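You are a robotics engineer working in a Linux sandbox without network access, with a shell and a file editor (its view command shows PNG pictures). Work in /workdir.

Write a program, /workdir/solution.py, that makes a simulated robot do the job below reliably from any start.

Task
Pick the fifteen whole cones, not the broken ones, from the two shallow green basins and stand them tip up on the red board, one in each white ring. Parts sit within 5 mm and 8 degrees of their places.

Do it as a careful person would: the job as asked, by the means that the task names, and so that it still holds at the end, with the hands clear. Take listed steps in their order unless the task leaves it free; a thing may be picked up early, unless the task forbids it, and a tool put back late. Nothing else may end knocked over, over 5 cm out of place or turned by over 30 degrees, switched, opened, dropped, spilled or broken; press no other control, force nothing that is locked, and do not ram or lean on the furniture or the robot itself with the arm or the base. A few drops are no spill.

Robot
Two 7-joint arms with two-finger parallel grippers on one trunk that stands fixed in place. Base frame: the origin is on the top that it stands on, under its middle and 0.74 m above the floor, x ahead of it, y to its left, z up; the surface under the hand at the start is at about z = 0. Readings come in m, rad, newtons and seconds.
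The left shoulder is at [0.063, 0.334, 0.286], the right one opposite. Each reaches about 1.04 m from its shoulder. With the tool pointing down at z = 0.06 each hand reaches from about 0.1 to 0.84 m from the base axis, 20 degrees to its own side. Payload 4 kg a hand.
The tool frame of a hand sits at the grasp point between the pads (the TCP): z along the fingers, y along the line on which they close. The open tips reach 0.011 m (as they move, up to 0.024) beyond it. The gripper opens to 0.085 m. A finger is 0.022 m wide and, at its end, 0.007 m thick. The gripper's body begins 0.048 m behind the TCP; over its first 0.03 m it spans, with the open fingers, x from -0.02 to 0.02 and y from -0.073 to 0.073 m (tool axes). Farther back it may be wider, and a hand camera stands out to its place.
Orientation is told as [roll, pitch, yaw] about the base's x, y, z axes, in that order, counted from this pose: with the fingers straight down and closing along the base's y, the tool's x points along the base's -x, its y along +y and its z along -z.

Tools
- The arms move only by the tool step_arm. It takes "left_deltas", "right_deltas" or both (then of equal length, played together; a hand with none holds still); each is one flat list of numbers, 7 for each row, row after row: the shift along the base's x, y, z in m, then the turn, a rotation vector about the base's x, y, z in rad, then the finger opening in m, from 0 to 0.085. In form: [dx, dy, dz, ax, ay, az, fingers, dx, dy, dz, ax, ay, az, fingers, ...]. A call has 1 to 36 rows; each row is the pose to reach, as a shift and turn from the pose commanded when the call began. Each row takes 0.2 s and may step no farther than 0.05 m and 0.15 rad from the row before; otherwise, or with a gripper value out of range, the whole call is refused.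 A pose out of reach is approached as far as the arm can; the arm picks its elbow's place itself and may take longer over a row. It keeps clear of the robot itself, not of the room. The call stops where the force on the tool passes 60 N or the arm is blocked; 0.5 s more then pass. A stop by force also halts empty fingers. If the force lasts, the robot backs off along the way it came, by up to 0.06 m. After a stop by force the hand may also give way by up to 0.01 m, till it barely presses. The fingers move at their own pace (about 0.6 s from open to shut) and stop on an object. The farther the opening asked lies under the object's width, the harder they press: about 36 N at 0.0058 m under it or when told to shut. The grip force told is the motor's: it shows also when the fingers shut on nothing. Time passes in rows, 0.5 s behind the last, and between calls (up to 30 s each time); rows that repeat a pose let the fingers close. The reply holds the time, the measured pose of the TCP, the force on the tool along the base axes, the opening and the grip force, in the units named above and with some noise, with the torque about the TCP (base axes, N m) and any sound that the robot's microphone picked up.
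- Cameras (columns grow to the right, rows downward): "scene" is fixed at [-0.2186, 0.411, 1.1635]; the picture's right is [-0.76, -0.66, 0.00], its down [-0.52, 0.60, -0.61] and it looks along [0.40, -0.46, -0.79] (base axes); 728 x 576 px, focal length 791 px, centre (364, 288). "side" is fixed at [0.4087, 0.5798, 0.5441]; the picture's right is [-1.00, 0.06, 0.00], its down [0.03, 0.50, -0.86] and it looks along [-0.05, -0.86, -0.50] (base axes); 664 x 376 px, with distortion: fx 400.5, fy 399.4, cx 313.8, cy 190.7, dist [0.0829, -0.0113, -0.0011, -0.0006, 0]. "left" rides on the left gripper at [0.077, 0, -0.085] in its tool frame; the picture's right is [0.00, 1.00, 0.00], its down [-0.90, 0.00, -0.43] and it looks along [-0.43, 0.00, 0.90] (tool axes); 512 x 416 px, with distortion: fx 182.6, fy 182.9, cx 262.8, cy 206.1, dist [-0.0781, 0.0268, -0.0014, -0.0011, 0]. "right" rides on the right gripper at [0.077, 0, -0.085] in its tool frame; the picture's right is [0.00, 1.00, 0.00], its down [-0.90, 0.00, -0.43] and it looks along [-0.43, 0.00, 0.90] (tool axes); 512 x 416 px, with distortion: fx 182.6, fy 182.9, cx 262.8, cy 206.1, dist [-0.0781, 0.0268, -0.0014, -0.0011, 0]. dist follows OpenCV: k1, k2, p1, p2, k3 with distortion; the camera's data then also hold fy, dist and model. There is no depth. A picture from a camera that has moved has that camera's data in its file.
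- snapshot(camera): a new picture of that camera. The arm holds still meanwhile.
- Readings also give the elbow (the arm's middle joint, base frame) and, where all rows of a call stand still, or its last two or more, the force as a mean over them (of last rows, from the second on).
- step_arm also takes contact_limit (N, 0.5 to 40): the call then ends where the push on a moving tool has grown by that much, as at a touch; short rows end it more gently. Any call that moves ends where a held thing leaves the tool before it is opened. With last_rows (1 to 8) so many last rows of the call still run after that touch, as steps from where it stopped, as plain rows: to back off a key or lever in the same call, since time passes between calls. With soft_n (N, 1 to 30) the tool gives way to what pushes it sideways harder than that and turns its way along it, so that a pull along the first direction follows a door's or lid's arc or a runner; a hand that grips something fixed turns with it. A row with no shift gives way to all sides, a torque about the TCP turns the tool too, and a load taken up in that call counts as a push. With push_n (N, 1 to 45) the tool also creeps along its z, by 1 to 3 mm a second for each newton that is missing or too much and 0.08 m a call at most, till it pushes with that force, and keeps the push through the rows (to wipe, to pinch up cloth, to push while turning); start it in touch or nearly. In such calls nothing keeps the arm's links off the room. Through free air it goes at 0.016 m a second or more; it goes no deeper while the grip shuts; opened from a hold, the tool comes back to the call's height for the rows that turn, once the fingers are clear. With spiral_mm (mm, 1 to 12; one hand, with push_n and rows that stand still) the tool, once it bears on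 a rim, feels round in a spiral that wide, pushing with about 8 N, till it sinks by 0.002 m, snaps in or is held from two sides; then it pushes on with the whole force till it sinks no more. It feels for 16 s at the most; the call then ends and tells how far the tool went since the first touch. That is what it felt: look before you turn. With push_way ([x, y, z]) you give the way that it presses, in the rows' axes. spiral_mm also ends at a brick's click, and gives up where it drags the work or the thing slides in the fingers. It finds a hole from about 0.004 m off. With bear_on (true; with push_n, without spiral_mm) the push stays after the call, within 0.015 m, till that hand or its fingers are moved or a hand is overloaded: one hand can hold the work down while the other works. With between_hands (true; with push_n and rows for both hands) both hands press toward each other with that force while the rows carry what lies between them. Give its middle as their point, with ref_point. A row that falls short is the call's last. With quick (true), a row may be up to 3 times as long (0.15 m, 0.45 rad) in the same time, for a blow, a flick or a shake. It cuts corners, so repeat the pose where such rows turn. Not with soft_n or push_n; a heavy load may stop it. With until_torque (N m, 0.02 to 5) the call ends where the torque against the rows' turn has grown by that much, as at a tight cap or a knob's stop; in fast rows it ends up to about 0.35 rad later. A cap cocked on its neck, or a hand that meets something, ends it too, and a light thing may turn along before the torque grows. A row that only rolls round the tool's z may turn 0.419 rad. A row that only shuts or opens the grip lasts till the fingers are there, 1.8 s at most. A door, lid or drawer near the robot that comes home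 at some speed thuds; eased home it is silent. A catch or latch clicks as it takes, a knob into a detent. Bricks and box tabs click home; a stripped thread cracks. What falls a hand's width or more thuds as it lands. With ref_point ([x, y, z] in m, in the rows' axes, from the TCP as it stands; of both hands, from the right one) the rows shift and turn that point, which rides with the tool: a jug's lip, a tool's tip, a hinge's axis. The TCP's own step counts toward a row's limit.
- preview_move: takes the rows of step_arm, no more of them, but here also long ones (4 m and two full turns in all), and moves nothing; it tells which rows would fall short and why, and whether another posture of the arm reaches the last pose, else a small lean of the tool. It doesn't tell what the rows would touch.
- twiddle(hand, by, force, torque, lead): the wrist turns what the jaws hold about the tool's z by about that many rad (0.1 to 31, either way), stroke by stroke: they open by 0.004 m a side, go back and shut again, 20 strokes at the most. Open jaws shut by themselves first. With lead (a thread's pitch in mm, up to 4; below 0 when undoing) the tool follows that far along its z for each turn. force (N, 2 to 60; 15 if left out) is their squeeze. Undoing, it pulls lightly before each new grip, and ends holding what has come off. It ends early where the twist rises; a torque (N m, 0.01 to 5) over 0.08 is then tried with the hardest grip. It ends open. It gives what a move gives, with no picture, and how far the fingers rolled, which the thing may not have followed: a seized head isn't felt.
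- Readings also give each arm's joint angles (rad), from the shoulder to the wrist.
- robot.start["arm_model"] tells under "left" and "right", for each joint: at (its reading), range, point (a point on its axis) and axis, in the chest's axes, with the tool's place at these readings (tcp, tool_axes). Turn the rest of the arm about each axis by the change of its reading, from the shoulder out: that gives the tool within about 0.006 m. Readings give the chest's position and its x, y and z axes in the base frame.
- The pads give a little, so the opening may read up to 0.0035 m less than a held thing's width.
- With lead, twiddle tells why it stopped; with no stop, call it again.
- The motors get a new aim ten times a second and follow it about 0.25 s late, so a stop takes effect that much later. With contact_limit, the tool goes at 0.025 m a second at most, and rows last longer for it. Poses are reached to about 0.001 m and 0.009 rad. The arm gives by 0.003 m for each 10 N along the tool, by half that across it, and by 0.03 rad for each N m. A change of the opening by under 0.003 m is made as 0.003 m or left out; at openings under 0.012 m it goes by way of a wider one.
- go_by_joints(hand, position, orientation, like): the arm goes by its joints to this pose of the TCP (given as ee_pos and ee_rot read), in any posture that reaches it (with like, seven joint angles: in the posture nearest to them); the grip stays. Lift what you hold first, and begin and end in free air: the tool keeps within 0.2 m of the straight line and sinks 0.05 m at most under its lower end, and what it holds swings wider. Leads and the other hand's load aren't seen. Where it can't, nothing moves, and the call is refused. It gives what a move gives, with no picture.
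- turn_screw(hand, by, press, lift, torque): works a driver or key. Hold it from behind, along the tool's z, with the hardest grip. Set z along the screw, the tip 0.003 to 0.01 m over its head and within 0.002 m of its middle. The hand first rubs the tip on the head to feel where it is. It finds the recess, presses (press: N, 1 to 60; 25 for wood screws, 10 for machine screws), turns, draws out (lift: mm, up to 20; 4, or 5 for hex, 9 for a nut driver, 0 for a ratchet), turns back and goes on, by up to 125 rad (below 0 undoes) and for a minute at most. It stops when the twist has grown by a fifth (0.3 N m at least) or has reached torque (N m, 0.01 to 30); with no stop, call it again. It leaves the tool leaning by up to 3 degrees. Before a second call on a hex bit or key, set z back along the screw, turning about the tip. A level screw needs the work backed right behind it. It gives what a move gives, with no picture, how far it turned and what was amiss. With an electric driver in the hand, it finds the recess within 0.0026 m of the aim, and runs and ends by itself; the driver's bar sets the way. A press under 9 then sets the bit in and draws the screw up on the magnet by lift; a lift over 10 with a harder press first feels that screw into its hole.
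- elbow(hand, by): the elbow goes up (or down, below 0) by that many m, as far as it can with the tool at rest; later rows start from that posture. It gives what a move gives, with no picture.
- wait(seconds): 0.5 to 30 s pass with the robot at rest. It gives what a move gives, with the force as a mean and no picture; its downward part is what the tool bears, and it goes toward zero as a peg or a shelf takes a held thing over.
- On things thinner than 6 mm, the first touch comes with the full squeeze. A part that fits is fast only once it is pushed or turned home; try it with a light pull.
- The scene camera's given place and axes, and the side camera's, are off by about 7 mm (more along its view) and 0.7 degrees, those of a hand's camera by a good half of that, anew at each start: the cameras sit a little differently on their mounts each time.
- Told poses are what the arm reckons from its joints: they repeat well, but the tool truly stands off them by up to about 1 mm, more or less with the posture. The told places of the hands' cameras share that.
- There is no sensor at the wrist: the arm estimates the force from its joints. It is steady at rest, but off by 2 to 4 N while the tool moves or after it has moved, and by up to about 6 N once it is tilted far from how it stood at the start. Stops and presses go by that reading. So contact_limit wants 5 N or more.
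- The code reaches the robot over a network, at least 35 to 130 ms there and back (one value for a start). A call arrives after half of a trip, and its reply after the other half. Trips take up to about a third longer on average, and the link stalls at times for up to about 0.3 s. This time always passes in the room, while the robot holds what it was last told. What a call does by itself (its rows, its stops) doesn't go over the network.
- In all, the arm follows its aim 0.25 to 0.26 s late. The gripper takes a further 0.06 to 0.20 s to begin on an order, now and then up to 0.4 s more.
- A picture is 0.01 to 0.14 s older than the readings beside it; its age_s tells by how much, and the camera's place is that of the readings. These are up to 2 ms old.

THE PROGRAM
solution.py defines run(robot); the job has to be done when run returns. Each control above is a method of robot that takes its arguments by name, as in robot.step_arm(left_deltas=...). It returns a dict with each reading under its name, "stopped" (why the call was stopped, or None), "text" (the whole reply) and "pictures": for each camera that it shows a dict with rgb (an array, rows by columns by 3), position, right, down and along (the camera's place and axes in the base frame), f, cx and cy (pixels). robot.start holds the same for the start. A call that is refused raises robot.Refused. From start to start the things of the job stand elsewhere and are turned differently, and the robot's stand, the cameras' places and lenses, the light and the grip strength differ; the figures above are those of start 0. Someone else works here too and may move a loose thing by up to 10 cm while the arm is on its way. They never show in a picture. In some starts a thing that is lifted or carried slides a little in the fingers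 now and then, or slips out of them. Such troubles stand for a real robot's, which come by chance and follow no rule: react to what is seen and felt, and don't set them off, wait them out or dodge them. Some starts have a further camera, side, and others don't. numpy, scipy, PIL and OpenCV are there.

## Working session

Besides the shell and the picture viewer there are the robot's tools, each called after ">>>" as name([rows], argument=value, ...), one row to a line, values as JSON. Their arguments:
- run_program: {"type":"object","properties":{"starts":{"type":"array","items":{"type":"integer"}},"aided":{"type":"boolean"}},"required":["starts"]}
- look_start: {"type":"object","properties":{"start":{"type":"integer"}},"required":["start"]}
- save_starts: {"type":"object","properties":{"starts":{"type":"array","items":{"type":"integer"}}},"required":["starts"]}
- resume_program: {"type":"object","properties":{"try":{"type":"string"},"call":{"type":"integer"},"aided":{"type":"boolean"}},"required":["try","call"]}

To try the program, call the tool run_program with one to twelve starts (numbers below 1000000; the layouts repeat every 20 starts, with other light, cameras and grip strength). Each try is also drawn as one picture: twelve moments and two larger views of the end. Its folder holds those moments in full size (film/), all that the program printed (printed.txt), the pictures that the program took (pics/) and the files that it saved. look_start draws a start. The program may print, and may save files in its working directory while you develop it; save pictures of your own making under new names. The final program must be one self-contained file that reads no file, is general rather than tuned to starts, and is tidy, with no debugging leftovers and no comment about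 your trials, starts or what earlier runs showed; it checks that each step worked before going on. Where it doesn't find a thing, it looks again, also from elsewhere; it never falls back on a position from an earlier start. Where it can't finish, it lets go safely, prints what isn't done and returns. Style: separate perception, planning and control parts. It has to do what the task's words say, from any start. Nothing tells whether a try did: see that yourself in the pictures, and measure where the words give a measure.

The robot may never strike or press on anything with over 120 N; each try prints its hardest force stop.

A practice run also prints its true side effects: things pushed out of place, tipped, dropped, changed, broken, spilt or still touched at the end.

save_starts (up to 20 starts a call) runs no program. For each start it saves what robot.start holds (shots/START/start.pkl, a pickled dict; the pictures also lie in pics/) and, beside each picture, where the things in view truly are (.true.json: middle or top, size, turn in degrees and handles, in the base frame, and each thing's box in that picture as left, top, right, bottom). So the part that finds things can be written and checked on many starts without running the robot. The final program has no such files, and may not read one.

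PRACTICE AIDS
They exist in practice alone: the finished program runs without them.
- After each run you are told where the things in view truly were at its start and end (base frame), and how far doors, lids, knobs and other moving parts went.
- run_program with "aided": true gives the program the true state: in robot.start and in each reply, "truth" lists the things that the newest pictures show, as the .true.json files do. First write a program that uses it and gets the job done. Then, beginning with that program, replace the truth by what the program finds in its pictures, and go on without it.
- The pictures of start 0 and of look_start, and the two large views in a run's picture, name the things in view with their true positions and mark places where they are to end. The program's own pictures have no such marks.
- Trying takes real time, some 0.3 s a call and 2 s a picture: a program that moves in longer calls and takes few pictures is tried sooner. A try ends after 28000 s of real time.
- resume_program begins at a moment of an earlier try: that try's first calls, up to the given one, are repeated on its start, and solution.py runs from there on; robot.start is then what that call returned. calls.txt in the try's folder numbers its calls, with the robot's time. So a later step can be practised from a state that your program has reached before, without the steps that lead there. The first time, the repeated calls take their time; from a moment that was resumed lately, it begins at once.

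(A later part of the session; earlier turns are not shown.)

```bash
cd /workdir; cat dev/parts/0_head.py; cat dev/parts/9_debug.py; cat dev/faults_stress.py
```

```text
"""Stand the whole cones from the two basins tip up in the rings of the red board.

Each cone makes three trips. It is lifted out of its basin and laid on a free spot of the table.
There it is gripped with the hand leaning far over its tip, swung upright and stood on its base.
Last it is gripped from above and set into its ring. Every step starts from what the hand cameras
show and is checked by camera, grip and touch; after any surprise the table is surveyed anew.

A tool pose is [x, y, z, heading, roll, pitch]: the heading is the compass direction of the
hand's camera side, and a positive pitch leans the wrist over that side.
"""
from copy import copy
from dataclasses import dataclass, field, replace
from functools import lru_cache, partial
from itertools import islice, product

import cv2
import numpy as np
from scipy.optimize import least_squares
from scipy.spatial.transform import Rotation

# =============================================================================================
# The things and the hand (m, rad)
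# =============================================================================================

DEG = np.pi / 180
UP = np.array([0.0, 0.0, 1.0])

CONE_COUNT = 15
CONE_LENGTH = 0.042
STUMP_LENGTH = 0.024
CONE_RADIUS = 0.0095
TAPER = 9 * DEG

BOARD_HALF = np.array([0.11, 0.07])
BOARD_TOP = 0.012
RING_RADIUS = 0.0127
RING_GRID = 0.04 * np.array([(i, j) for i in range(-2, 3) for j in range(-1, 2)])

BASIN_RADIUS = 0.1405
BASIN_HEIGHT = 0.043
BASIN_FLOOR = 0.004
BASIN_PROFILE = ([0.119, 0.130], [BASIN_FLOOR, BASIN_HEIGHT])  # radii and heights of the inner wall

LEAFLET_HEIGHT = 0.265
LEAFLET_DEPTH = 0.19
LEAFLET_SLOPE = 2.0

PAD_END = 0.024
PAD_HALF = 0.011
FINGER_TIP = 0.0075
FINGERS_DOWN = np.diag([1.0, -1.0, -1.0])  # tool axes at zero heading, roll and pitch
TOLD_ZERO = np.diag([-1.0, 1.0, -1.0])     # tool axes where the readings say [0, 0, 0]


class Trouble(Exception):
    """A step didn't go as planned, so the things have to be looked at again."""


def wrap(angle):
    return (angle + np.pi) % (2 * np.pi) - np.pi


def direction(angle):
    return np.stack([np.cos(angle), np.sin(angle)], axis=-1)


def turn(axis, angle):
    """Rotation matrices about one of the base axes (0, 1 or 2)."""
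    angle = np.asarray(angle, float)
    i, j = (axis + 1) % 3, (axis + 2) % 3
    matrix = np.zeros(angle.shape + (3, 3))
    matrix[..., axis, axis] = 1
    matrix[..., i, i] = matrix[..., j, j] = np.cos(angle)
    matrix[..., j, i] = np.sin(angle)
    matrix[..., i, j] = -np.sin(angle)
    return matrix


def tool_axes(pose):
    """The tool's x, y and z axes as columns."""
    return turn(2, pose[..., 3]) @ turn(0, pose[..., 4]) @ turn(1, pose[..., 5]) @ FINGERS_DOWN


def tool_pose(position, axes):
    m = axes @ FINGERS_DOWN
    angles = [np.arctan2(-m[..., 0, 1], m[..., 1, 1]), np.arcsin(np.clip(m[..., 2, 1], -1, 1)),
              np.arctan2(-m[..., 2, 0], m[..., 2, 2])]
    return np.concatenate([position, np.stack(angles, axis=-1)], axis=-1)


def raised(pose, by):
    return pose + np.multiply.outer(by, [0, 0, 1, 0, 0, 0])


def at_height(pose, z):
    return raised(pose, z - pose[..., 2])


def with_height(xy, z):
    return np.concatenate([xy, np.broadcast_to(z, np.shape(xy)[:-1])[..., None]], axis=-1)


def norm(vectors):
    return np.linalg.norm(vectors, axis=-1)


def dot(a, b):
    return (a * b).sum(axis=-1)


def ranked(costs):
    """The indices of the finite costs, lowest first."""
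    return np.argsort(costs)[:np.isfinite(costs).sum()]


def grid(low, high, step):
    return np.stack(np.meshgrid(*(np.arange(a, b, step) for a, b in zip(low, high)), indexing="ij"), -1)


@dataclass(eq=False)
class Cone:
    """A cone at rest. The spot is under the middle of its base; a lying one points along its yaw."""
    spot: np.ndarray
    floor: float
    standing: bool
    yaw: float = 0.0
    whole: bool = True

    @property
    def length(self):
        return CONE_LENGTH if self.whole else STUMP_LENGTH

    @property
    def axes(self):
        """The cone's own axes as columns; the first runs from its base to its tip."""
        return turn(2, self.yaw) @ turn(1, -np.pi / 2 if self.standing else TAPER)

    @property
    def base(self):
        return with_height(self.spot, self.floor + (0 if self.standing else CONE_RADIUS * np.cos(TAPER)))

    @property
    def middle(self):
        return self.base + self.axes[..., 0] * self.length / 2

    def rolled(self, by):
        """The lying cone after its thick end has rolled this far to its left, round the point that it tapers to."""
        reach = CONE_RADIUS / np.tan(TAPER)
        yaw = self.yaw - by / reach
        return replace(self, spot=self.spot + reach * (direction(self.yaw) - direction(yaw)), yaw=yaw)

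    def hull(self):
        return self.base + cone_hull(self.length) @ self.axes.T

    def top(self, xy, margin):
        """The height of the cone over these places if it is widened by a margin, and zero beside it."""
        if self.standing:
            inside = CONE_RADIUS + margin - norm(xy - self.spot)
            return (self.floor + np.minimum(inside / np.tan(TAPER), self.length)) * (inside > 0)
        along, across = np.moveaxis((xy - self.spot) @ turn(2, self.yaw)[:2, :2], -1, 0)
        radius = cone_radius(np.clip(along - margin, 0, None))
        inside = (along > -margin - 0.0015) & (along < self.length + margin) & (np.abs(across) < radius + margin)
        return (self.floor + 2 * radius) * inside


def cone_radius(along):
    return CONE_RADIUS - along * np.tan(TAPER)


@lru_cache
def cone_hull(length):
    """Points on the two rims of a cone, in its own axes."""
    circle = direction(np.arange(20) * np.pi / 10)
    return np.vstack([np.column_stack([np.full(20, s), cone_radius(s) * circle]) for s in (0, length)])


@dataclass
class Board:
    centre: np.ndarray
    yaw: float

    def place(self, local):
        return self.centre + local @ turn(2, self.yaw)[:2, :2].T

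    def local(self, xy):
        return (xy - self.centre) @ turn(2, self.yaw)[:2, :2]

    def along_rows(self, xy):
        """How far along a row of rings, and how far toward the back row, these places are."""
        return (self.local(xy) * [1, -np.sign(np.sin(self.yaw))]).T

    def corners(self, margin=0.0):
        return self.place((BOARD_HALF + margin) * [(1, 1), (-1, 1), (-1, -1), (1, -1)])

    def covers(self, xy, margin=0.0):
        return (np.abs(self.local(xy)) < BOARD_HALF + margin).all(axis=-1)

    @property
    def rings(self):
        return self.place(RING_GRID)


@dataclass
class World:
    """What is known of the table. Until they are seen, the leaflet and the side wall are taken as near."""
    board: Board = None
    basins: list = field(default_factory=list)
    cones: list = field(default_factory=list)
    leaflet: tuple = ((-1, 1), (0.44, 0.44))  # y and x of two points on its foot
    wall: float = -0.5                        # y up to which the room is known to be free on the right

    def foot(self, y):
        """How far ahead the table is free of the leaflet."""
        return np.interp(y, *self.leaflet)

    def basin_at(self, xy):
        return next((basin for basin in self.basins if norm(xy - basin) < BASIN_PROFILE[0][0] + 0.003), None)

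    def floor_at(self, xy):
        if self.basin_at(xy) is not None:
            return BASIN_FLOOR
        return BOARD_TOP if self.board.covers(xy) else 0.0

    @property
    def span(self):
        """The stretch of y that belongs to this job."""
        middles = [basin[1] for basin in self.basins] + [self.board.centre[1]]
        return min(middles) - BASIN_RADIUS - 0.05, max(middles) + BASIN_RADIUS + 0.04

    def in_job_area(self, xy):
        x, y = xy[..., 0], xy[..., 1]
        inside = (x > 0.05) & (x < self.foot(y)) & (y > self.span[0]) & (y < self.span[1])
        return np.any([inside] + [norm(xy - basin) < BASIN_RADIUS for basin in self.basins], axis=0)

    def way_out(self, cone):
        """The level shift that draws a cone on the table out from under the rim of a basin."""
        for basin in self.basins:
            depth = BASIN_RADIUS + 0.002 - norm(cone.hull()[:, :2] - basin).min()
            if cone.floor == 0 and depth > 0:
                return depth * (cone.middle[:2] - basin) / norm(cone.middle[:2] - basin)
        return np.zeros(2)

    def ring_miss(self, cone):
        """How far a cone stands from the middle of the nearest ring."""
        return norm(self.board.rings - cone.spot).min() if cone.standing else np.inf


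# ---- development only ----
import pickle, time, traceback, sys
MODE = "@MODE@"
LOG = []
class Spy:
    def __init__(self, robot):
        self._r = robot; self.start = robot.start; self.Refused = robot.Refused; self.n = 0; self.t = 0; self.truth = []
    def __getattr__(self, name):
        f = getattr(self._r, name)
        def g(**kw):
            try: r = f(**kw)
            except self.Refused as e:
                say0('    refused', name, str(e)[-60:]); LOG.append(dict(kind='refused', n=self.n, kw=kw, text=str(e))); raise
            self.n += 1; self.t = r.get('t', self.t)
            if r.get('stopped') and ('contact_limit' not in kw or 'left the' in r['stopped']): say0(f'[{self.n}] STOP', name, r['stopped'])
            if r.get('sound') or 'sound' in r.get('text', '').lower(): say0(f'[{self.n}] SOUND', r.get('sound'), [l for l in r['text'].split('\n') if 'ound' in l])
            if name == 'snapshot': self.truth = r.get('truth', []); self.pic = r['pictures'][kw['camera']]
            if name != 'snapshot' and name != 'preview_move':
                LOG.append(dict(kind=name, n=self.n, kw=kw, reply={k: v for k, v in r.items() if k not in ('pictures', 'truth')}))
            return r
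        return g
def _trace(cls, name, after):
    f = getattr(cls, name)
    def g(self, *a, **k):
        r = f(self, *a, **k); after(self, r, *a, **k); return r
    setattr(cls, name, g)
def mm(v): return np.round(np.array(v) * 1000, 1)
def near(spy, p):
    T = [t for t in spy.truth if 'cone' in t['name'] and 'leaf' not in t['name']]
    if not T: return ''
    t = min(T, key=lambda t: norm(t['centre'] - p)); return f"err {mm(p - t['centre'])} {t['name'][0]} tilt {t['tilt']}"
def _look(h, v):
    p = dict(h.robot.pic); p['rgb'] = cv2.imencode('.png', p['rgb'])[1]
    LOG.append(dict(kind='look', n=h.robot.n, hand=h.name, pic=p, pose=h.pose, width=h.width, load=h.grip and (h.grip.cone.hull() - h.grip.pose[:3]) @ tool_axes(h.grip.pose), mount=h.mount, grey=h.grey,
                    truth=h.robot.truth, world=dump(JOB.world), by=[f.name for f in traceback.extract_stack()[-6:-2]]))
def dump(w):
    return dict(board=w.board and (w.board.centre, w.board.yaw), basins=list(w.basins), leaflet=w.leaflet, wall=w.wall,
                cones=[(c.spot, c.floor, c.standing, c.yaw, c.whole) for c in w.cones])
_trace(Hand, 'look', _look)
TRACE = open('trace.txt', 'w')
_print = print
def say0(*a): _print(*a, file=TRACE, flush=True)
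def print(*a, **k): say0('##', *a); _print(f'[{JOB.robot.n}]', *a)
def say(o, *a): say0(f"[{o.robot.n} {o.robot.t:.0f}s]", *a)
def _survey(j, r):
    w = j.world; LOG.append(dict(kind='world', n=j.robot.n, world=dump(w), q={h.name: h.q for h in (j.hand, j.idle)}, hand=j.hand.name))
    say(j, 'survey', mm(w.board.centre), round(w.board.yaw / DEG, 1), mm(w.basins).tolist(), mm(w.leaflet[1]), 'whole', sum(c.whole for c in w.cones),
        'broken', sum(not c.whole for c in w.cones), 'standing', sum(c.standing for c in w.cones), [float(mm(w.ring_miss(c))) for c in w.cones if c.standing])
    if MODE == 'survey': raise StopIteration
MOST_SURVEYS = 2 if MODE == 'survey' else 12 if MODE == 'full' else MOST_SURVEYS
_trace(Job, 'survey', _survey)
_trace(Job, 'calibrate', lambda j, r: say(j, 'mount', j.hand.name, mm(j.hand.mount), j.hand.grey.round()))
def _close(h, r, g):
    say(h, h.name[0], 'pick', 'S' if g.cone.standing else 'R' if g.upright else 'T', mm(g.cone.middle[:2]), (g.pose[3:] / DEG).round(),
        'w', mm(g.width), mm(h.width), h.read('finger_force'), near(h.robot, g.cone.middle))
_trace(Hand, 'close_on', _close)
_trace(Hand, 'sink', lambda h, r, goal, beyond=0: beyond and say(h, '   down', mm(goal[:2]), (goal[3:] / DEG).round(), mm(r), 'w', mm(h.width), h.read('finger_force'), h.read('wrist_force')))
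def true_miss(spy):
    B = [t for t in spy.truth if t['name'] == 'ring board']
    if not B: return None
    rings = Board(np.array(B[0]['centre'][:2]), B[0]['yaw'] * DEG).rings
    return [round(1000 * float(norm(rings - t['centre'][:2]).min()), 1) for t in spy.truth if t['name'] == 'whole cone' and t['centre'][2] > .028]
_trace(Hand, 'roll', lambda h, r, st: say(h, h.name[0], 'ROLL', mm(st.cone.spot), round(st.cone.yaw / DEG), st.cone.floor, (st.pose[3:] / DEG).round(), 'to', mm(st.result.spot)))
_trace(Job, 'roll_clear', lambda j, r, c: r and say(j, '   rolled to', mm(j.world.cones[-1].spot), near(j.robot, j.world.cones[-1].middle)))
_trace(Job, 'change_hands', lambda j, r: say(j, 'HAND', j.hand.name))
_trace(Job, 'put', lambda j, r, *a: j.world.cones[-1].floor == BOARD_TOP and say(j, '   miss', mm(j.world.ring_miss(j.world.cones[-1])), near(j.robot, j.world.cones[-1].middle)))
# fault injection: MODE = f:<name>
import os
FAULTS = []
def fault(when, what): FAULTS.append([when, what])
def fire(j, event, **k):
    for f in FAULTS:
        if f[0](j, event, k):
            FAULTS.remove(f); say(j, 'FAULT', event, f[1].__name__); f[1](j, k); return
_sink = Hand.sink
def _fsink(h, goal, beyond=0.0):
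    fire(JOB, 'put' if beyond else 'pick', goal=goal)
    if beyond and not h.keep_hold(): raise Trouble('slipped (injected)')
    return _sink(h, goal, beyond)
Hand.sink = _fsink
_move_one = Job.move_one
def _fmove(j):
    fire(j, 'next'); return _move_one(j)
Job.move_one = _fmove
_rise = Hand.rise
def _frise(h, *a):
    _rise(h, *a)
    if h.grip: fire(JOB, 'lifted')
Hand.rise = _frise
def dropper(shift=(0, 0, 0), at=None):
    def drop(j, k):
        h = j.hand; here = h.pose; goal = here.copy(); goal[:3] += shift
        if at: goal[:2] = at(j)
        h.step(np.linspace(here, goal, 8)[1:]); a = h.asked; h.set_fingers(0.032); h.set_fingers(a)
    return drop
def shift_things(pick, by):
    def shift(j, k):
        w = j.world; by_ = np.array(by)
        if pick == 'board':
            for c in w.cones:
                if c.floor == BOARD_TOP: c.spot = c.spot + by_
            w.board = Board(w.board.centre + by_, w.board.yaw + 0.15)
        elif pick == 'basin':
            b = w.basin_at(next(o[0] for o in j.options()).spot)
            for c in w.cones:
                if norm(c.spot - b) < .14: c.spot = c.spot + by_
            b += by_
        else:
            c = next(o[0] for o in j.options()); c.spot = c.spot + by_
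    return shift
def kind(j): g = j.hand.grip; return 'S' if g.cone.standing else 'R' if g.upright else 'T'
def at(event, k, n): return lambda j, e, kw: e == event and j.seated() >= n and (k is None or (j.hand.grip and kind(j) == k))
@FAULTS@
def run(robot):
    global JOB
    t0 = time.time(); c0 = time.process_time()
    if 'arm_model' not in robot.start: _print('no model', list(robot.start))
    JOB = Job(Spy(robot))
    try:
        JOB.finish(JOB.work())
    except StopIteration: pass
    except Exception: say0(traceback.format_exc()); print('CRASH', traceback.format_exc()[-120:])
    print('real', round(time.time() - t0), 'cpu', round(time.process_time() - c0), 'robot', JOB.robot.t, 'moves', JOB.moves)
    pickle.dump(LOG, open('log.pkl', 'wb'))
import random
RND = random.Random(); DROPS = [0]
def throw(j, k):
    h = j.hand; here = h.pose; w = j.world
    way = w.board.centre + [RND.uniform(-.1, .1), RND.uniform(-.15, .15)] - here[:2]
    way = way / norm(way) * min(norm(way), RND.choice([0, .06, .12, .2]))
    n = max(int(norm(way) / .03), 1) + 1
    say(j, '  throw', kind(j), mm(here[:2]), mm(here[:2] + way))
    rows = [[*(way * (i + 1) / n), 0, 0, 0, 0, h.asked if i < n - 2 else .034] for i in range(n)]
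    a = h.asked
    h.reading = h.robot.step_arm(**{f"{h.name}_deltas": sum(rows, [])}); h.asked = .034; h.step(h.pose[None]); h.set_fingers(a)
    DROPS[0] += 1; fault(chance, throw)
def chance(j, e, k):
    if not DROPS[0] and e == 'next' and not hasattr(j, 'seeded'): j.seeded = RND.seed(int(j.world.board.centre[0] * 1e7))
    return e in ('put', 'lifted') and j.hand.grip and DROPS[0] < 12 and RND.random() < .11
fault(chance, throw)
```

```bash
cd /workdir; cat dev/parts/1_see.py
```

```text
# =============================================================================================
# Perception: the board, the basins, the leaflet and the cones in the hand cameras' pictures
# =============================================================================================

EDGE_BLUR = 2.5  # px
CONE_HUE = np.array([0.06, 0.085])


def told_mount(picture, pose):
    """The camera's turn (a rotation vector) and place in the tool's frame, as the picture tells them."""
    tool = tool_axes(pose)
    axes = np.array([picture[key] for key in ("right", "down", "along")]) @ tool
    return np.r_[Rotation.from_matrix(axes).as_rotvec(), (picture["position"] - pose[:3]) @ tool]


class View:
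    """One picture of a hand camera, placed by the tool's pose and with the colour cast taken out."""

    def __init__(self, picture, pose, opening, mount, grey, load=None):
        self.tcp, self.tool = pose[:3], tool_axes(pose)
        self.focal = np.array([picture["f"], picture.get("fy", picture["f"])])
        self.centre = np.array([picture["cx"], picture["cy"]])
        self.dist = np.array(picture.get("dist", np.zeros(5)))
        self.remount(mount)
        self.open = self.clear_of_fingers(picture["rgb"].shape[:2], opening)
        if load is not None:
            self.open &= ~grown(self.outline(self.tcp + load @ self.tool.T), 14)
        self.raw = cv2.GaussianBlur(picture["rgb"].astype(np.float32), (0, 0), 0.6)
        self.grey = commonest_grey(self.raw[self.open]) if grey is None else grey
        self.rgb = self.raw / np.maximum(self.grey, 1).astype(np.float32)
        self.light = self.rgb.mean(axis=2)
        self.hue = -np.diff(self.rgb, axis=2) / (3 * self.light[..., None] + 0.1)
        warm, yellow = np.moveaxis(self.hue, 2, 0)
        self.green = (warm < -0.1) & (yellow > 0.08)
        self.red = (warm > 0.12) & (yellow < 0.015)
        self.tan = (np.abs(warm - 0.03) < 0.11) & (yellow > 0.045) & (yellow + 1.5 * warm > 0.09)
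        self.tan &= (self.light > 0.2) & self.open

    def remount(self, mount):
        self.axes = Rotation.from_rotvec(mount[:3]).as_matrix() @ self.tool.T
        self.position = self.tcp + self.tool @ mount[3:]

    def clear_of_fingers(self, shape, opening):
        """Mask of what lies ahead of the fingertips or between the pads."""
        half = opening / 2 - 0.001
        corners = np.array([(PAD_HALF, -half, PAD_END), (PAD_HALF, half, PAD_END),
                            (-PAD_HALF, half, -0.032), (-PAD_HALF, -half, -0.032)])
        gap = self.project(self.tcp + corners @ self.tool.T).round().astype(np.int32)
        gap[:2, 1] -= 8
        mask = np.zeros(shape, np.uint8)
        mask[:gap[:2, 1].min() + 1] = 1
        return cv2.fillConvexPoly(mask, gap, 1) > 0

    def outline(self, points):
        """Mask of the convex body with these points."""
        corners = cv2.convexHull(self.project(points).round().astype(np.int32))
        return cv2.fillConvexPoly(np.zeros(self.open.shape, np.uint8), corners, 1) > 0

    def outside(self, points, pixels):
        """How far these pixels lie outside the outline of the convex body with these points."""
        points = self.project(points)
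        outline = points[cv2.convexHull(points.astype(np.float32), returnPoints=False)[:, 0]]
        edges = np.roll(outline, -1, axis=0) - outline
        normals = edges[:, ::-1] * [1, -1] / (norm(edges)[:, None] + 1e-9)
        return (normals @ pixels.T - dot(outline, normals)[:, None]).max(axis=0)

    def distorted(self, flat):
        k1, k2, p1, p2, k3 = self.dist
        x, y = flat[..., 0], flat[..., 1]
        r2 = np.minimum(x * x + y * y, 3.5)
        skew = np.stack([2 * p1 * x * y + p2 * (r2 + 2 * x * x), p1 * (r2 + 2 * y * y) + 2 * p2 * x * y], -1)
        return flat * (1 + r2 * (k1 + r2 * (k2 + r2 * k3)))[..., None] + skew

    def project(self, points):
        seen = (points - self.position) @ self.axes.T
        flat = np.clip(seen[..., :2] / np.maximum(seen[..., 2:], 1e-3), -4, 4)
        return self.distorted(flat) * self.focal + self.centre

    def on_plane(self, pixels, z):
        """Where the rays through these pixels meet the level plane at height z."""
        wanted = flat = (pixels - self.centre) / self.focal
        for _ in range(6):
            flat = flat + wanted - self.distorted(flat)
        rays = with_height(flat, 1.0) @ self.axes
        return self.position[:2] + rays[..., :2] * (z - self.position[2]) / np.minimum(rays[..., 2:], -1e-3)

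    def sample(self, image, points):
        """The image's values at points of the room; zero where they are out of the picture."""
        pixels = self.project(points).astype(np.float32).reshape(len(points), -1, 2)
        values = cv2.remap(image.astype(np.float32), pixels, None, cv2.INTER_LINEAR)
        return values.reshape(points.shape[:-1] + image.shape[2:])

    def shows(self, points):
        return self.sample(self.open, points) > 0.9

    def tan_share(self):
        """How much of each pixel has the cones' colour rather than that of its surroundings."""
        near = grown(self.tan, 3)
        plain = (~near & self.open).astype(np.float32)[..., None]
        around = cv2.GaussianBlur(np.dstack([self.hue * plain, plain]), (0, 0), 3)
        ground = around[..., :2] / (around[..., 2:] + 1e-9)
        contrast = CONE_HUE - ground
        paling = ground / np.sqrt(dot(ground, ground) + 0.05 ** 2)[..., None]  # as white marks and gloss do
        telling = contrast - paling * dot(contrast, paling)[..., None]
        share = dot(self.hue - ground, telling) / (dot(contrast, telling) + 1e-4)
        return np.clip(np.where(self.tan, np.maximum(share, 0.8), share), 0, 1) * near


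def commonest_grey(colours):
    pale = np.ptp(colours, axis=1) < 0.35 * colours.mean(axis=1)
    return np.median(colours[pale] if pale.any() else colours, axis=0)


def grown(mask, by):
    disc = cv2.getStructuringElement(cv2.MORPH_ELLIPSE, (2 * by + 1,) * 2)
    return cv2.dilate(mask.astype(np.uint8), disc) > 0


def pixels_of(mask):
    return np.argwhere(mask)[:, ::-1].astype(float)


class RingMarks:
    """The pixels of the white dashes on the board, each with the ring that it is nearest to."""

    def __init__(self, view, board):
        ridge = cv2.morphologyEx(view.rgb[..., 1], cv2.MORPH_TOPHAT, np.ones((7, 7), np.uint8))
        contrast = ridge / (view.rgb[..., 1] - ridge + 0.1)
        marks = (contrast > 0.35) & grown(view.red, 2) & ~grown(view.tan, 2) & ~grown(~view.open, 4)
        marks[marks] = board.covers(view.on_plane(pixels_of(marks), BOARD_TOP), -0.008)
        self.view, self.pixels, self.weights = view, pixels_of(marks), np.minimum(contrast[marks], 1.0)
        local = board.local(view.on_plane(self.pixels, BOARD_TOP))
        self.rings = RING_GRID[norm(local[:, None] - RING_GRID).argmin(axis=1)]

    def misses(self, board):
        return norm(self.view.on_plane(self.pixels, BOARD_TOP) - board.place(self.rings)) - RING_RADIUS


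def fit_rings(all_marks, board, mount=()):
    """The board's pose that suits the marks best. If a mount is given, the camera's is fitted too."""
    def misses(values):
        for marks in all_marks if len(mount) else ():
            marks.view.remount(values[3:])
        parts = [marks.weights * marks.misses(Board(values[:2], values[2])) for marks in all_marks]
        return 1000 * np.concatenate(parts + [(values - first) / 20])

    first = np.r_[board.centre, board.yaw, mount]
    values = least_squares(misses, first, loss="soft_l1", x_scale=0.01).x
    misses(values)
    return Board(values[:2], values[2]), values[3:]


def fit_board(views, board):
    for _ in range(2):
        board, _ = fit_rings([RingMarks(view, board) for view in views], board)
    return board


def board_agrees(view, board):
    """Whether the rings and the red of the board are where this pose of it puts them."""
    misses = RingMarks(view, board).misses(board)
    if len(misses) < 30 or np.mean(np.abs(misses) < 0.0035) < 0.7:
        return False
    xy = board.place(grid(-BOARD_HALF - 0.03, BOARD_HALF + 0.03, 0.003))
    points = with_height(xy, BOARD_TOP)
    red = view.sample(view.red, points) > 0.5
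    bare = view.sample(~grown(view.tan | ~view.open, 4), points) > 0.5
    plain = board.covers(xy, -0.012) & (np.abs(norm(xy[..., None, :] - board.rings) - RING_RADIUS) > 0.005).all(axis=-1)
    astray = (red & ~board.covers(xy, 0.005)) | (~red & plain)
    return np.sum(astray & bare) < 0.06 * np.sum(red & bare)


def find_board(view):
    """The red board that this picture shows whole, or None."""
    xy = grid(view.position[:2] - 0.6, view.position[:2] + 0.6, 0.003)
    red = view.sample(grown(view.red, 1) & view.open, with_height(xy, BOARD_TOP)) > 0.5
    count, labels, stats, _ = cv2.connectedComponentsWithStats(red.astype(np.uint8))
    for label in [i for i in range(1, count) if stats[i, cv2.CC_STAT_AREA] > 1000]:
        centre, sides, angle = cv2.minAreaRect(xy[labels == label].astype(np.float32))
        if np.abs(np.sort(sides)[::-1] - 2 * BOARD_HALF).max() < 0.03:
            board = fit_board([view], Board(np.array(centre), (angle + 90 * (sides[1] > sides[0])) * DEG))
            if board_agrees(view, board):
                return board
    return None


def fit_mount(views, mount):
    """The board's pose and the camera's mount from pictures of the whole board, or None if they disagree."""
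    pairs = [(view, board) for view in views if (board := find_board(view))]
    if len(pairs) < 3:
        return None
    first = pairs[0][1]
    marks = [RingMarks(view, replace(board, yaw=first.yaw + wrap(2 * (board.yaw - first.yaw)) / 2)) for view, board in pairs]
    board, mount = fit_rings(marks, first, mount)
    agreed = all(norm(fit_board([view], board).centre - board.centre) < 0.0015 for view, _ in pairs)
    return (board, mount) if agreed else None


def table_grey(view, board):
    xy = grid(board.centre - 0.16, board.centre + 0.16, 0.005)
    points = with_height(xy[board.covers(xy, 0.05) & ~board.covers(xy, 0.015)], 0.0)
    bare = view.shows(points) & (view.sample(view.green | view.red, points) < 0.1)
    return np.median(view.sample(view.raw, points)[bare], axis=0)


def find_basins(view):
    """The centres of the green basins of which this picture shows a good part of the rim."""
    green = cv2.morphologyEx((view.green & view.open).astype(np.uint8), cv2.MORPH_OPEN, np.ones((3, 3)))
    inner = cv2.erode(view.open.astype(np.uint8), np.ones((7, 7)), borderValue=0) > 0
    basins = []
    for contour in cv2.findContours(green, cv2.RETR_EXTERNAL, cv2.CHAIN_APPROX_NONE)[0]:
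        pixels = contour[inner[contour[:, 0, 1], contour[:, 0, 0]], 0]
        if len(pixels) < 80:
            continue
        rim = view.on_plane(pixels.astype(float), BASIN_HEIGHT)
        middle = view.on_plane(contour[:, 0].mean(axis=0), BASIN_HEIGHT)
        trials = grid(middle - 0.14, middle + 0.14, 0.007).reshape(-1, 2)
        votes = (np.abs(norm(rim[::3] - trials[:, None]) - BASIN_RADIUS) < 0.005).sum(axis=1)
        fit = least_squares(lambda centre: norm(rim - centre) - BASIN_RADIUS, trials[votes.argmax()],
                            loss="cauchy", f_scale=0.002)
        arc = (rim - fit.x)[np.abs(fit.fun) < 0.004]
        if len(np.unique(np.floor(np.arctan2(*arc.T) / (10 * DEG)))) >= 13:
            basins.append(fit.x)
    return basins


def find_leaflet(views, board):
    """The y and x of two points on the leaflet's foot behind the board: the first straight step from table
    to white paper that all the pictures show in the same place. Without one it is taken to be near."""
    edge, ends, skews = board.corners()[:, 0].max(), np.array([-0.25, 0.25]), np.linspace(-0.2, 0.2, 21)
    xy = grid((edge + 0.02, -0.12), (edge + 0.32, 0.121), 0.002)
    shares, sharpness = [], []
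    for skew in skews:
        points = with_height(xy @ [[1, 0], [skew, 1]] + (0, board.centre[1]), 0.0)
        light = np.array([view.sample(view.light, points) for view in views]) + 0.01
        seen = np.all([view.shows(points) for view in views], axis=0)
        seen = seen[6:] & seen[:-6]
        shares.append((seen & (light[:, 6:] > 1.2 * light[:, :-6]).all(axis=0)).sum(axis=1) / np.maximum(seen.sum(axis=1), 60))
        sharpness.append((seen * np.clip(light[:, 4:-2] / light[:, 2:-4], 1, 1.5).mean(axis=0) - seen).sum(axis=1))
    steps = np.argwhere(np.array(shares) > 0.65)
    if not len(steps):
        return board.centre[1] + ends, np.full(2, edge + 0.08)
    skew, row = max(steps[steps[:, 1] < steps[:, 1].min() + 10], key=lambda step: sharpness[step[0]][step[1]])
    return board.centre[1] + ends, xy[row + 3, 0, 0] + skews[skew] * ends


@dataclass
class Patch:
    """Some pixels of a picture, how much each has the cones' colour, and how much of that is explained."""
    view: View
    pixels: np.ndarray
    tan: np.ndarray
    taken: np.ndarray

    def cover(self, cone):
        return np.clip(0.5 - self.view.outside(cone.hull(), self.pixels) / EDGE_BLUR, 0, 1)

    def thinned(self):
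        kept = self.pixels @ [1, 2] % 5 == 0
        return Patch(self.view, self.pixels[kept], self.tan[kept], self.taken[kept])


def clashes(cones):
    """For each pair of these cones, whether they would have to reach into each other."""
    spots = np.array([cone.spot for cone in cones])
    xy = grid(spots.min(axis=0) - CONE_LENGTH, spots.max(axis=0) + CONE_LENGTH, 0.002).reshape(-1, 2)
    footprints = np.array([cone.top(xy, -0.0015) > 0 for cone in cones], np.float32)
    return footprints @ footprints.T > 3


class Silhouettes:
    """Explains the cone-coloured parts of one or more pictures by the outlines of cones."""

    def __init__(self, views, world):
        self.views, self.world = views, world
        self.tan = [view.tan_share() for view in views]
        self.usable = [view.open & ~self.board_sides(view) for view in views]
        self.cones = []

    def board_sides(self, view):
        """Mask of the board's wooden sides, which have much the colour of the cones."""
        mask = np.zeros(view.open.shape, np.uint8)
        corners = self.world.board.corners()
        for a, b in zip(corners, np.roll(corners, -1, axis=0)):
            if (view.position[:2] - a) @ ((a + b) / 2 - self.world.board.centre) > 0:
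                edge = np.linspace(a, b, 12)
                side = np.vstack([with_height(edge, 0.0), with_height(edge[::-1], BOARD_TOP)])
                cv2.fillPoly(mask, [view.project(side).round().astype(np.int32)], 1)
        return grown(mask, 2)

    def patches(self, cones):
        """For each picture: the pixels around these cones, their colour, and what the known cones explain."""
        points, first, patches = np.vstack([cone.hull() for cone in cones]), cones[0], []
        for view, tan, usable in zip(self.views, self.tan, self.usable):
            pixels = pixels_of(grown(view.outline(points), 6) & usable)
            for basin in self.world.basins:
                across = norm(view.on_plane(pixels, BASIN_HEIGHT) - basin)
                if basin is self.world.basin_at(first.middle[:2]):
                    pixels = pixels[across < BASIN_PROFILE[0][1]]
                elif not all(cone.standing for cone in cones):
                    pixels = pixels[across > BASIN_RADIUS]
            patches.append(Patch(view, pixels, tan[tuple(pixels.astype(int).T[::-1])], np.zeros(len(pixels))))
        return self.beside([other for other in self.cones if norm(other.spot - first.spot) < 0.14], patches)

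    @staticmethod
    def beside(cones, patches):
        """The patches with these cones explaining their part as well."""
        return [replace(patch, taken=np.max([patch.taken] + [patch.cover(cone) for cone in cones], axis=0))
                for patch in patches]

    def misfit(self, cones, patches):
        return np.concatenate([patch.taken - patch.tan for patch in self.beside(cones, patches)])

    def gain(self, cones, patches):
        """How much better the pictures are explained with these cones, in pixels."""
        return np.sum(self.misfit([], patches) ** 2) - np.sum(self.misfit(cones, patches) ** 2)

    def refined(self, cone, patches):
        def moved(change):
            yaw = cone.yaw + change[2] * 0.05 * (not cone.standing)
            swing = (direction(cone.yaw) - direction(yaw)) * cone.length / 3
            return replace(cone, spot=cone.spot + change[:2] / 1000 + swing, yaw=yaw)

        fit = least_squares(lambda values: np.r_[self.misfit([moved(values - 10)], patches), 0.05 * (values - 10)],
                            np.full(3, 10.0), diff_step=0.01, xtol=2e-3, max_nfev=15)
        return moved(fit.x - 10)

    def convincing(self, cone):
        """Whether most of the cone is in the pictures, and has the cones' colour there."""
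        patches = self.patches([cone])
        own = [patch.cover(cone) * (1 - patch.taken) for patch in patches]
        areas = [cv2.contourArea(cv2.convexHull(view.project(cone.hull()).astype(np.float32))) for view in self.views]
        seen = max(part.sum() / (area + 1) for part, area in zip(own, areas))
        return seen > 0.6 and self.gain([cone], patches) > 0.45 * sum(np.sum(part ** 2) for part in own)

    def guesses(self, view, tan, pixel):
        """Cones of each kind that have their thick end at this pixel and their waist on the cones' colour."""
        floor = self.world.floor_at(view.on_plane(pixel, 0.014))
        xy = view.on_plane(pixel, floor + 0.008)
        cones = [Cone(view.on_plane(pixel, floor + z), floor, True) for z in (0.0, 0.008, 0.016)]
        cones += [Cone(xy - 0.009 * direction(yaw), floor, False, yaw, whole)
                  for yaw in np.arange(24) * 15 * DEG for whole in {True, floor == BOARD_TOP}]
        waists = np.array([cone.base + 0.6 * cone.length * cone.axes[:, 0] for cone in cones])
        return [cone for cone, share in zip(cones, view.sample(tan, waists)) if share > 0.3 or cone.standing]

    @staticmethod
    def layouts(guesses, firsts, patches):
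        """The most promising sets of guesses, each made up of other kinds. Cones that touch make one
        blob, so each of the firsts is tried, and joined by the guesses that explain most of the rest."""
        covers = np.array([np.concatenate([patch.cover(cone) for patch in patches]) for cone in guesses])
        worth = np.concatenate([(1 - patch.taken) * (3 * patch.tan - 2) for patch in patches])
        clashing = clashes(guesses)
        layouts, taken, barred = [[guesses[index]] for index in firsts], covers[firsts], clashing[firsts]
        for _ in range(4):
            gains = ((1 - taken) * worth) @ covers.T
            gains[barred | (gains < 0.1 * covers.sum(axis=1))] = 0
            for index in np.flatnonzero(gains.any(axis=1)):
                partner = gains[index].argmax()
                layouts[index].append(guesses[partner])
                taken[index] = np.maximum(taken[index], covers[partner])
                barred[index] |= clashing[partner]
        best = {}
        for index in np.argsort(-taken @ worth):
            kinds = [(cone.standing, cone.whole) for cone in layouts[index]]
            best.setdefault((kinds[0], *sorted(kinds)), layouts[index])
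        return [layout for rank, layout in enumerate(best.values()) if rank < 4 or len(layout) == 1]

    def best_of(self, layouts, patches):
        """The set of cones that suits the pictures best, once each is fitted beside the others of its set.
        Each further cone has to earn its place, and a cone is unlikely to stand in a basin."""
        def merit(layout):
            unlikely = sum(cone.standing and cone.floor == BASIN_FLOOR for cone in layout)
            impossible = np.triu(clashes(layout + near), 1)[:len(layout)].sum()
            return self.gain(layout, patches) - price * (len(layout) + unlikely + 2 * impossible)

        for layout in layouts:
            for index in list(range(len(layout))) * min(len(layout), 2):
                layout[index] = self.refined(layout[index], self.beside(layout[:index] + layout[index + 1:], patches))
        near = [cone for cone in self.cones if norm(cone.spot - layouts[0][0].spot) < 0.1]
        price = 0.15 * max(self.gain(layout[:1], patches) for layout in layouts)
        return max(layouts, key=merit)

    def confirm(self, expected):
        """Refits the expected cones. Returns for each what was found in its place, or None."""
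        found = {}
        self.cones = list(expected)
        for cone in expected:
            self.cones.remove(cone)
            fitted = self.refined(cone, self.patches([cone]))
            found[cone] = fitted if self.convincing(fitted) else None
            self.cones.append(found[cone] or cone)
        return found

    def identify(self, cone):
        """One of the known cones, or the broken cone in its place if that suits the pictures better."""
        self.cones.remove(cone)
        thick_end = cone.spot + 0.009 * direction(cone.yaw)
        yaws = cone.yaw + np.arange(6) * 60 * DEG
        kinds = [cone] + [Cone(thick_end - 0.009 * direction(yaw), cone.floor, False, yaw, False) for yaw in yaws]
        self.cones += self.best_of([[kind] for kind in kinds], self.patches(kinds))
        return self.cones[-1]

    def cones_at(self, view, tan, pixel, thickness):
        """The cone that suits this pixel of a blob best and those next to it, if the blob is thick enough."""
        size = (with_height(view.on_plane(pixel, 0.014), 0.014) - view.position) @ view.axes[2] / view.focal[0]
        labels = cv2.connectedComponents(grown(thickness > 0, 2).astype(np.uint8))[1]
        seeds = pixels_of((labels == labels[pixel[1], pixel[0]]) & (thickness * size > 0.0045))
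        seeds = seeds[((seeds - pixel) % max(round(0.003 / size), 1) == 0).all(axis=1)]
        guesses = [cone for seed in seeds[norm(seeds - pixel).argsort()] if norm(seed - pixel) * size < 0.05
                   for cone in self.guesses(view, tan, seed)]
        firsts = [index for index, cone in enumerate(guesses) if view.outside(cone.hull(), pixel[None]) < 0]
        if not firsts:
            return []
        patches = self.patches(guesses)
        cones = self.best_of(self.layouts(guesses, firsts, [patch.thinned() for patch in patches]), patches)
        return [cone for cone in cones if norm(cone.middle - cones[0].middle) < 0.045]

    def discover(self, wanted):
        """Finds cones for the blobs that are still unexplained, the thickest first, where wanted(xy) holds."""
        def explained(cone):
            for view, mask in zip(self.views, blobs):
                mask[view.outline(cone.hull())] = 0

        known, blobs = len(self.cones), [np.uint8((tan > 0.5) & usable) for tan, usable in zip(self.tan, self.usable)]
        for view, mask in zip(self.views, blobs):
            mask[mask > 0] = wanted(view.on_plane(pixels_of(mask), 0.014))
        for cone in self.cones:
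            explained(cone)
        while blobs:
            thickness = np.array([cv2.distanceTransform(mask, cv2.DIST_L2, 5) for mask in blobs])
            index, row, column = map(int, np.unravel_index(thickness.argmax(), thickness.shape))
            if thickness.max() < 2.5:
                break
            for cone in self.cones_at(self.views[index], self.tan[index], np.array([column, row]), thickness[index]):
                if self.convincing(cone):
                    self.cones.append(cone)
                    explained(cone)
            cv2.circle(blobs[index], (column, row), int(thickness.max()) + 1, 0, -1)
        return self.cones[known:]
```

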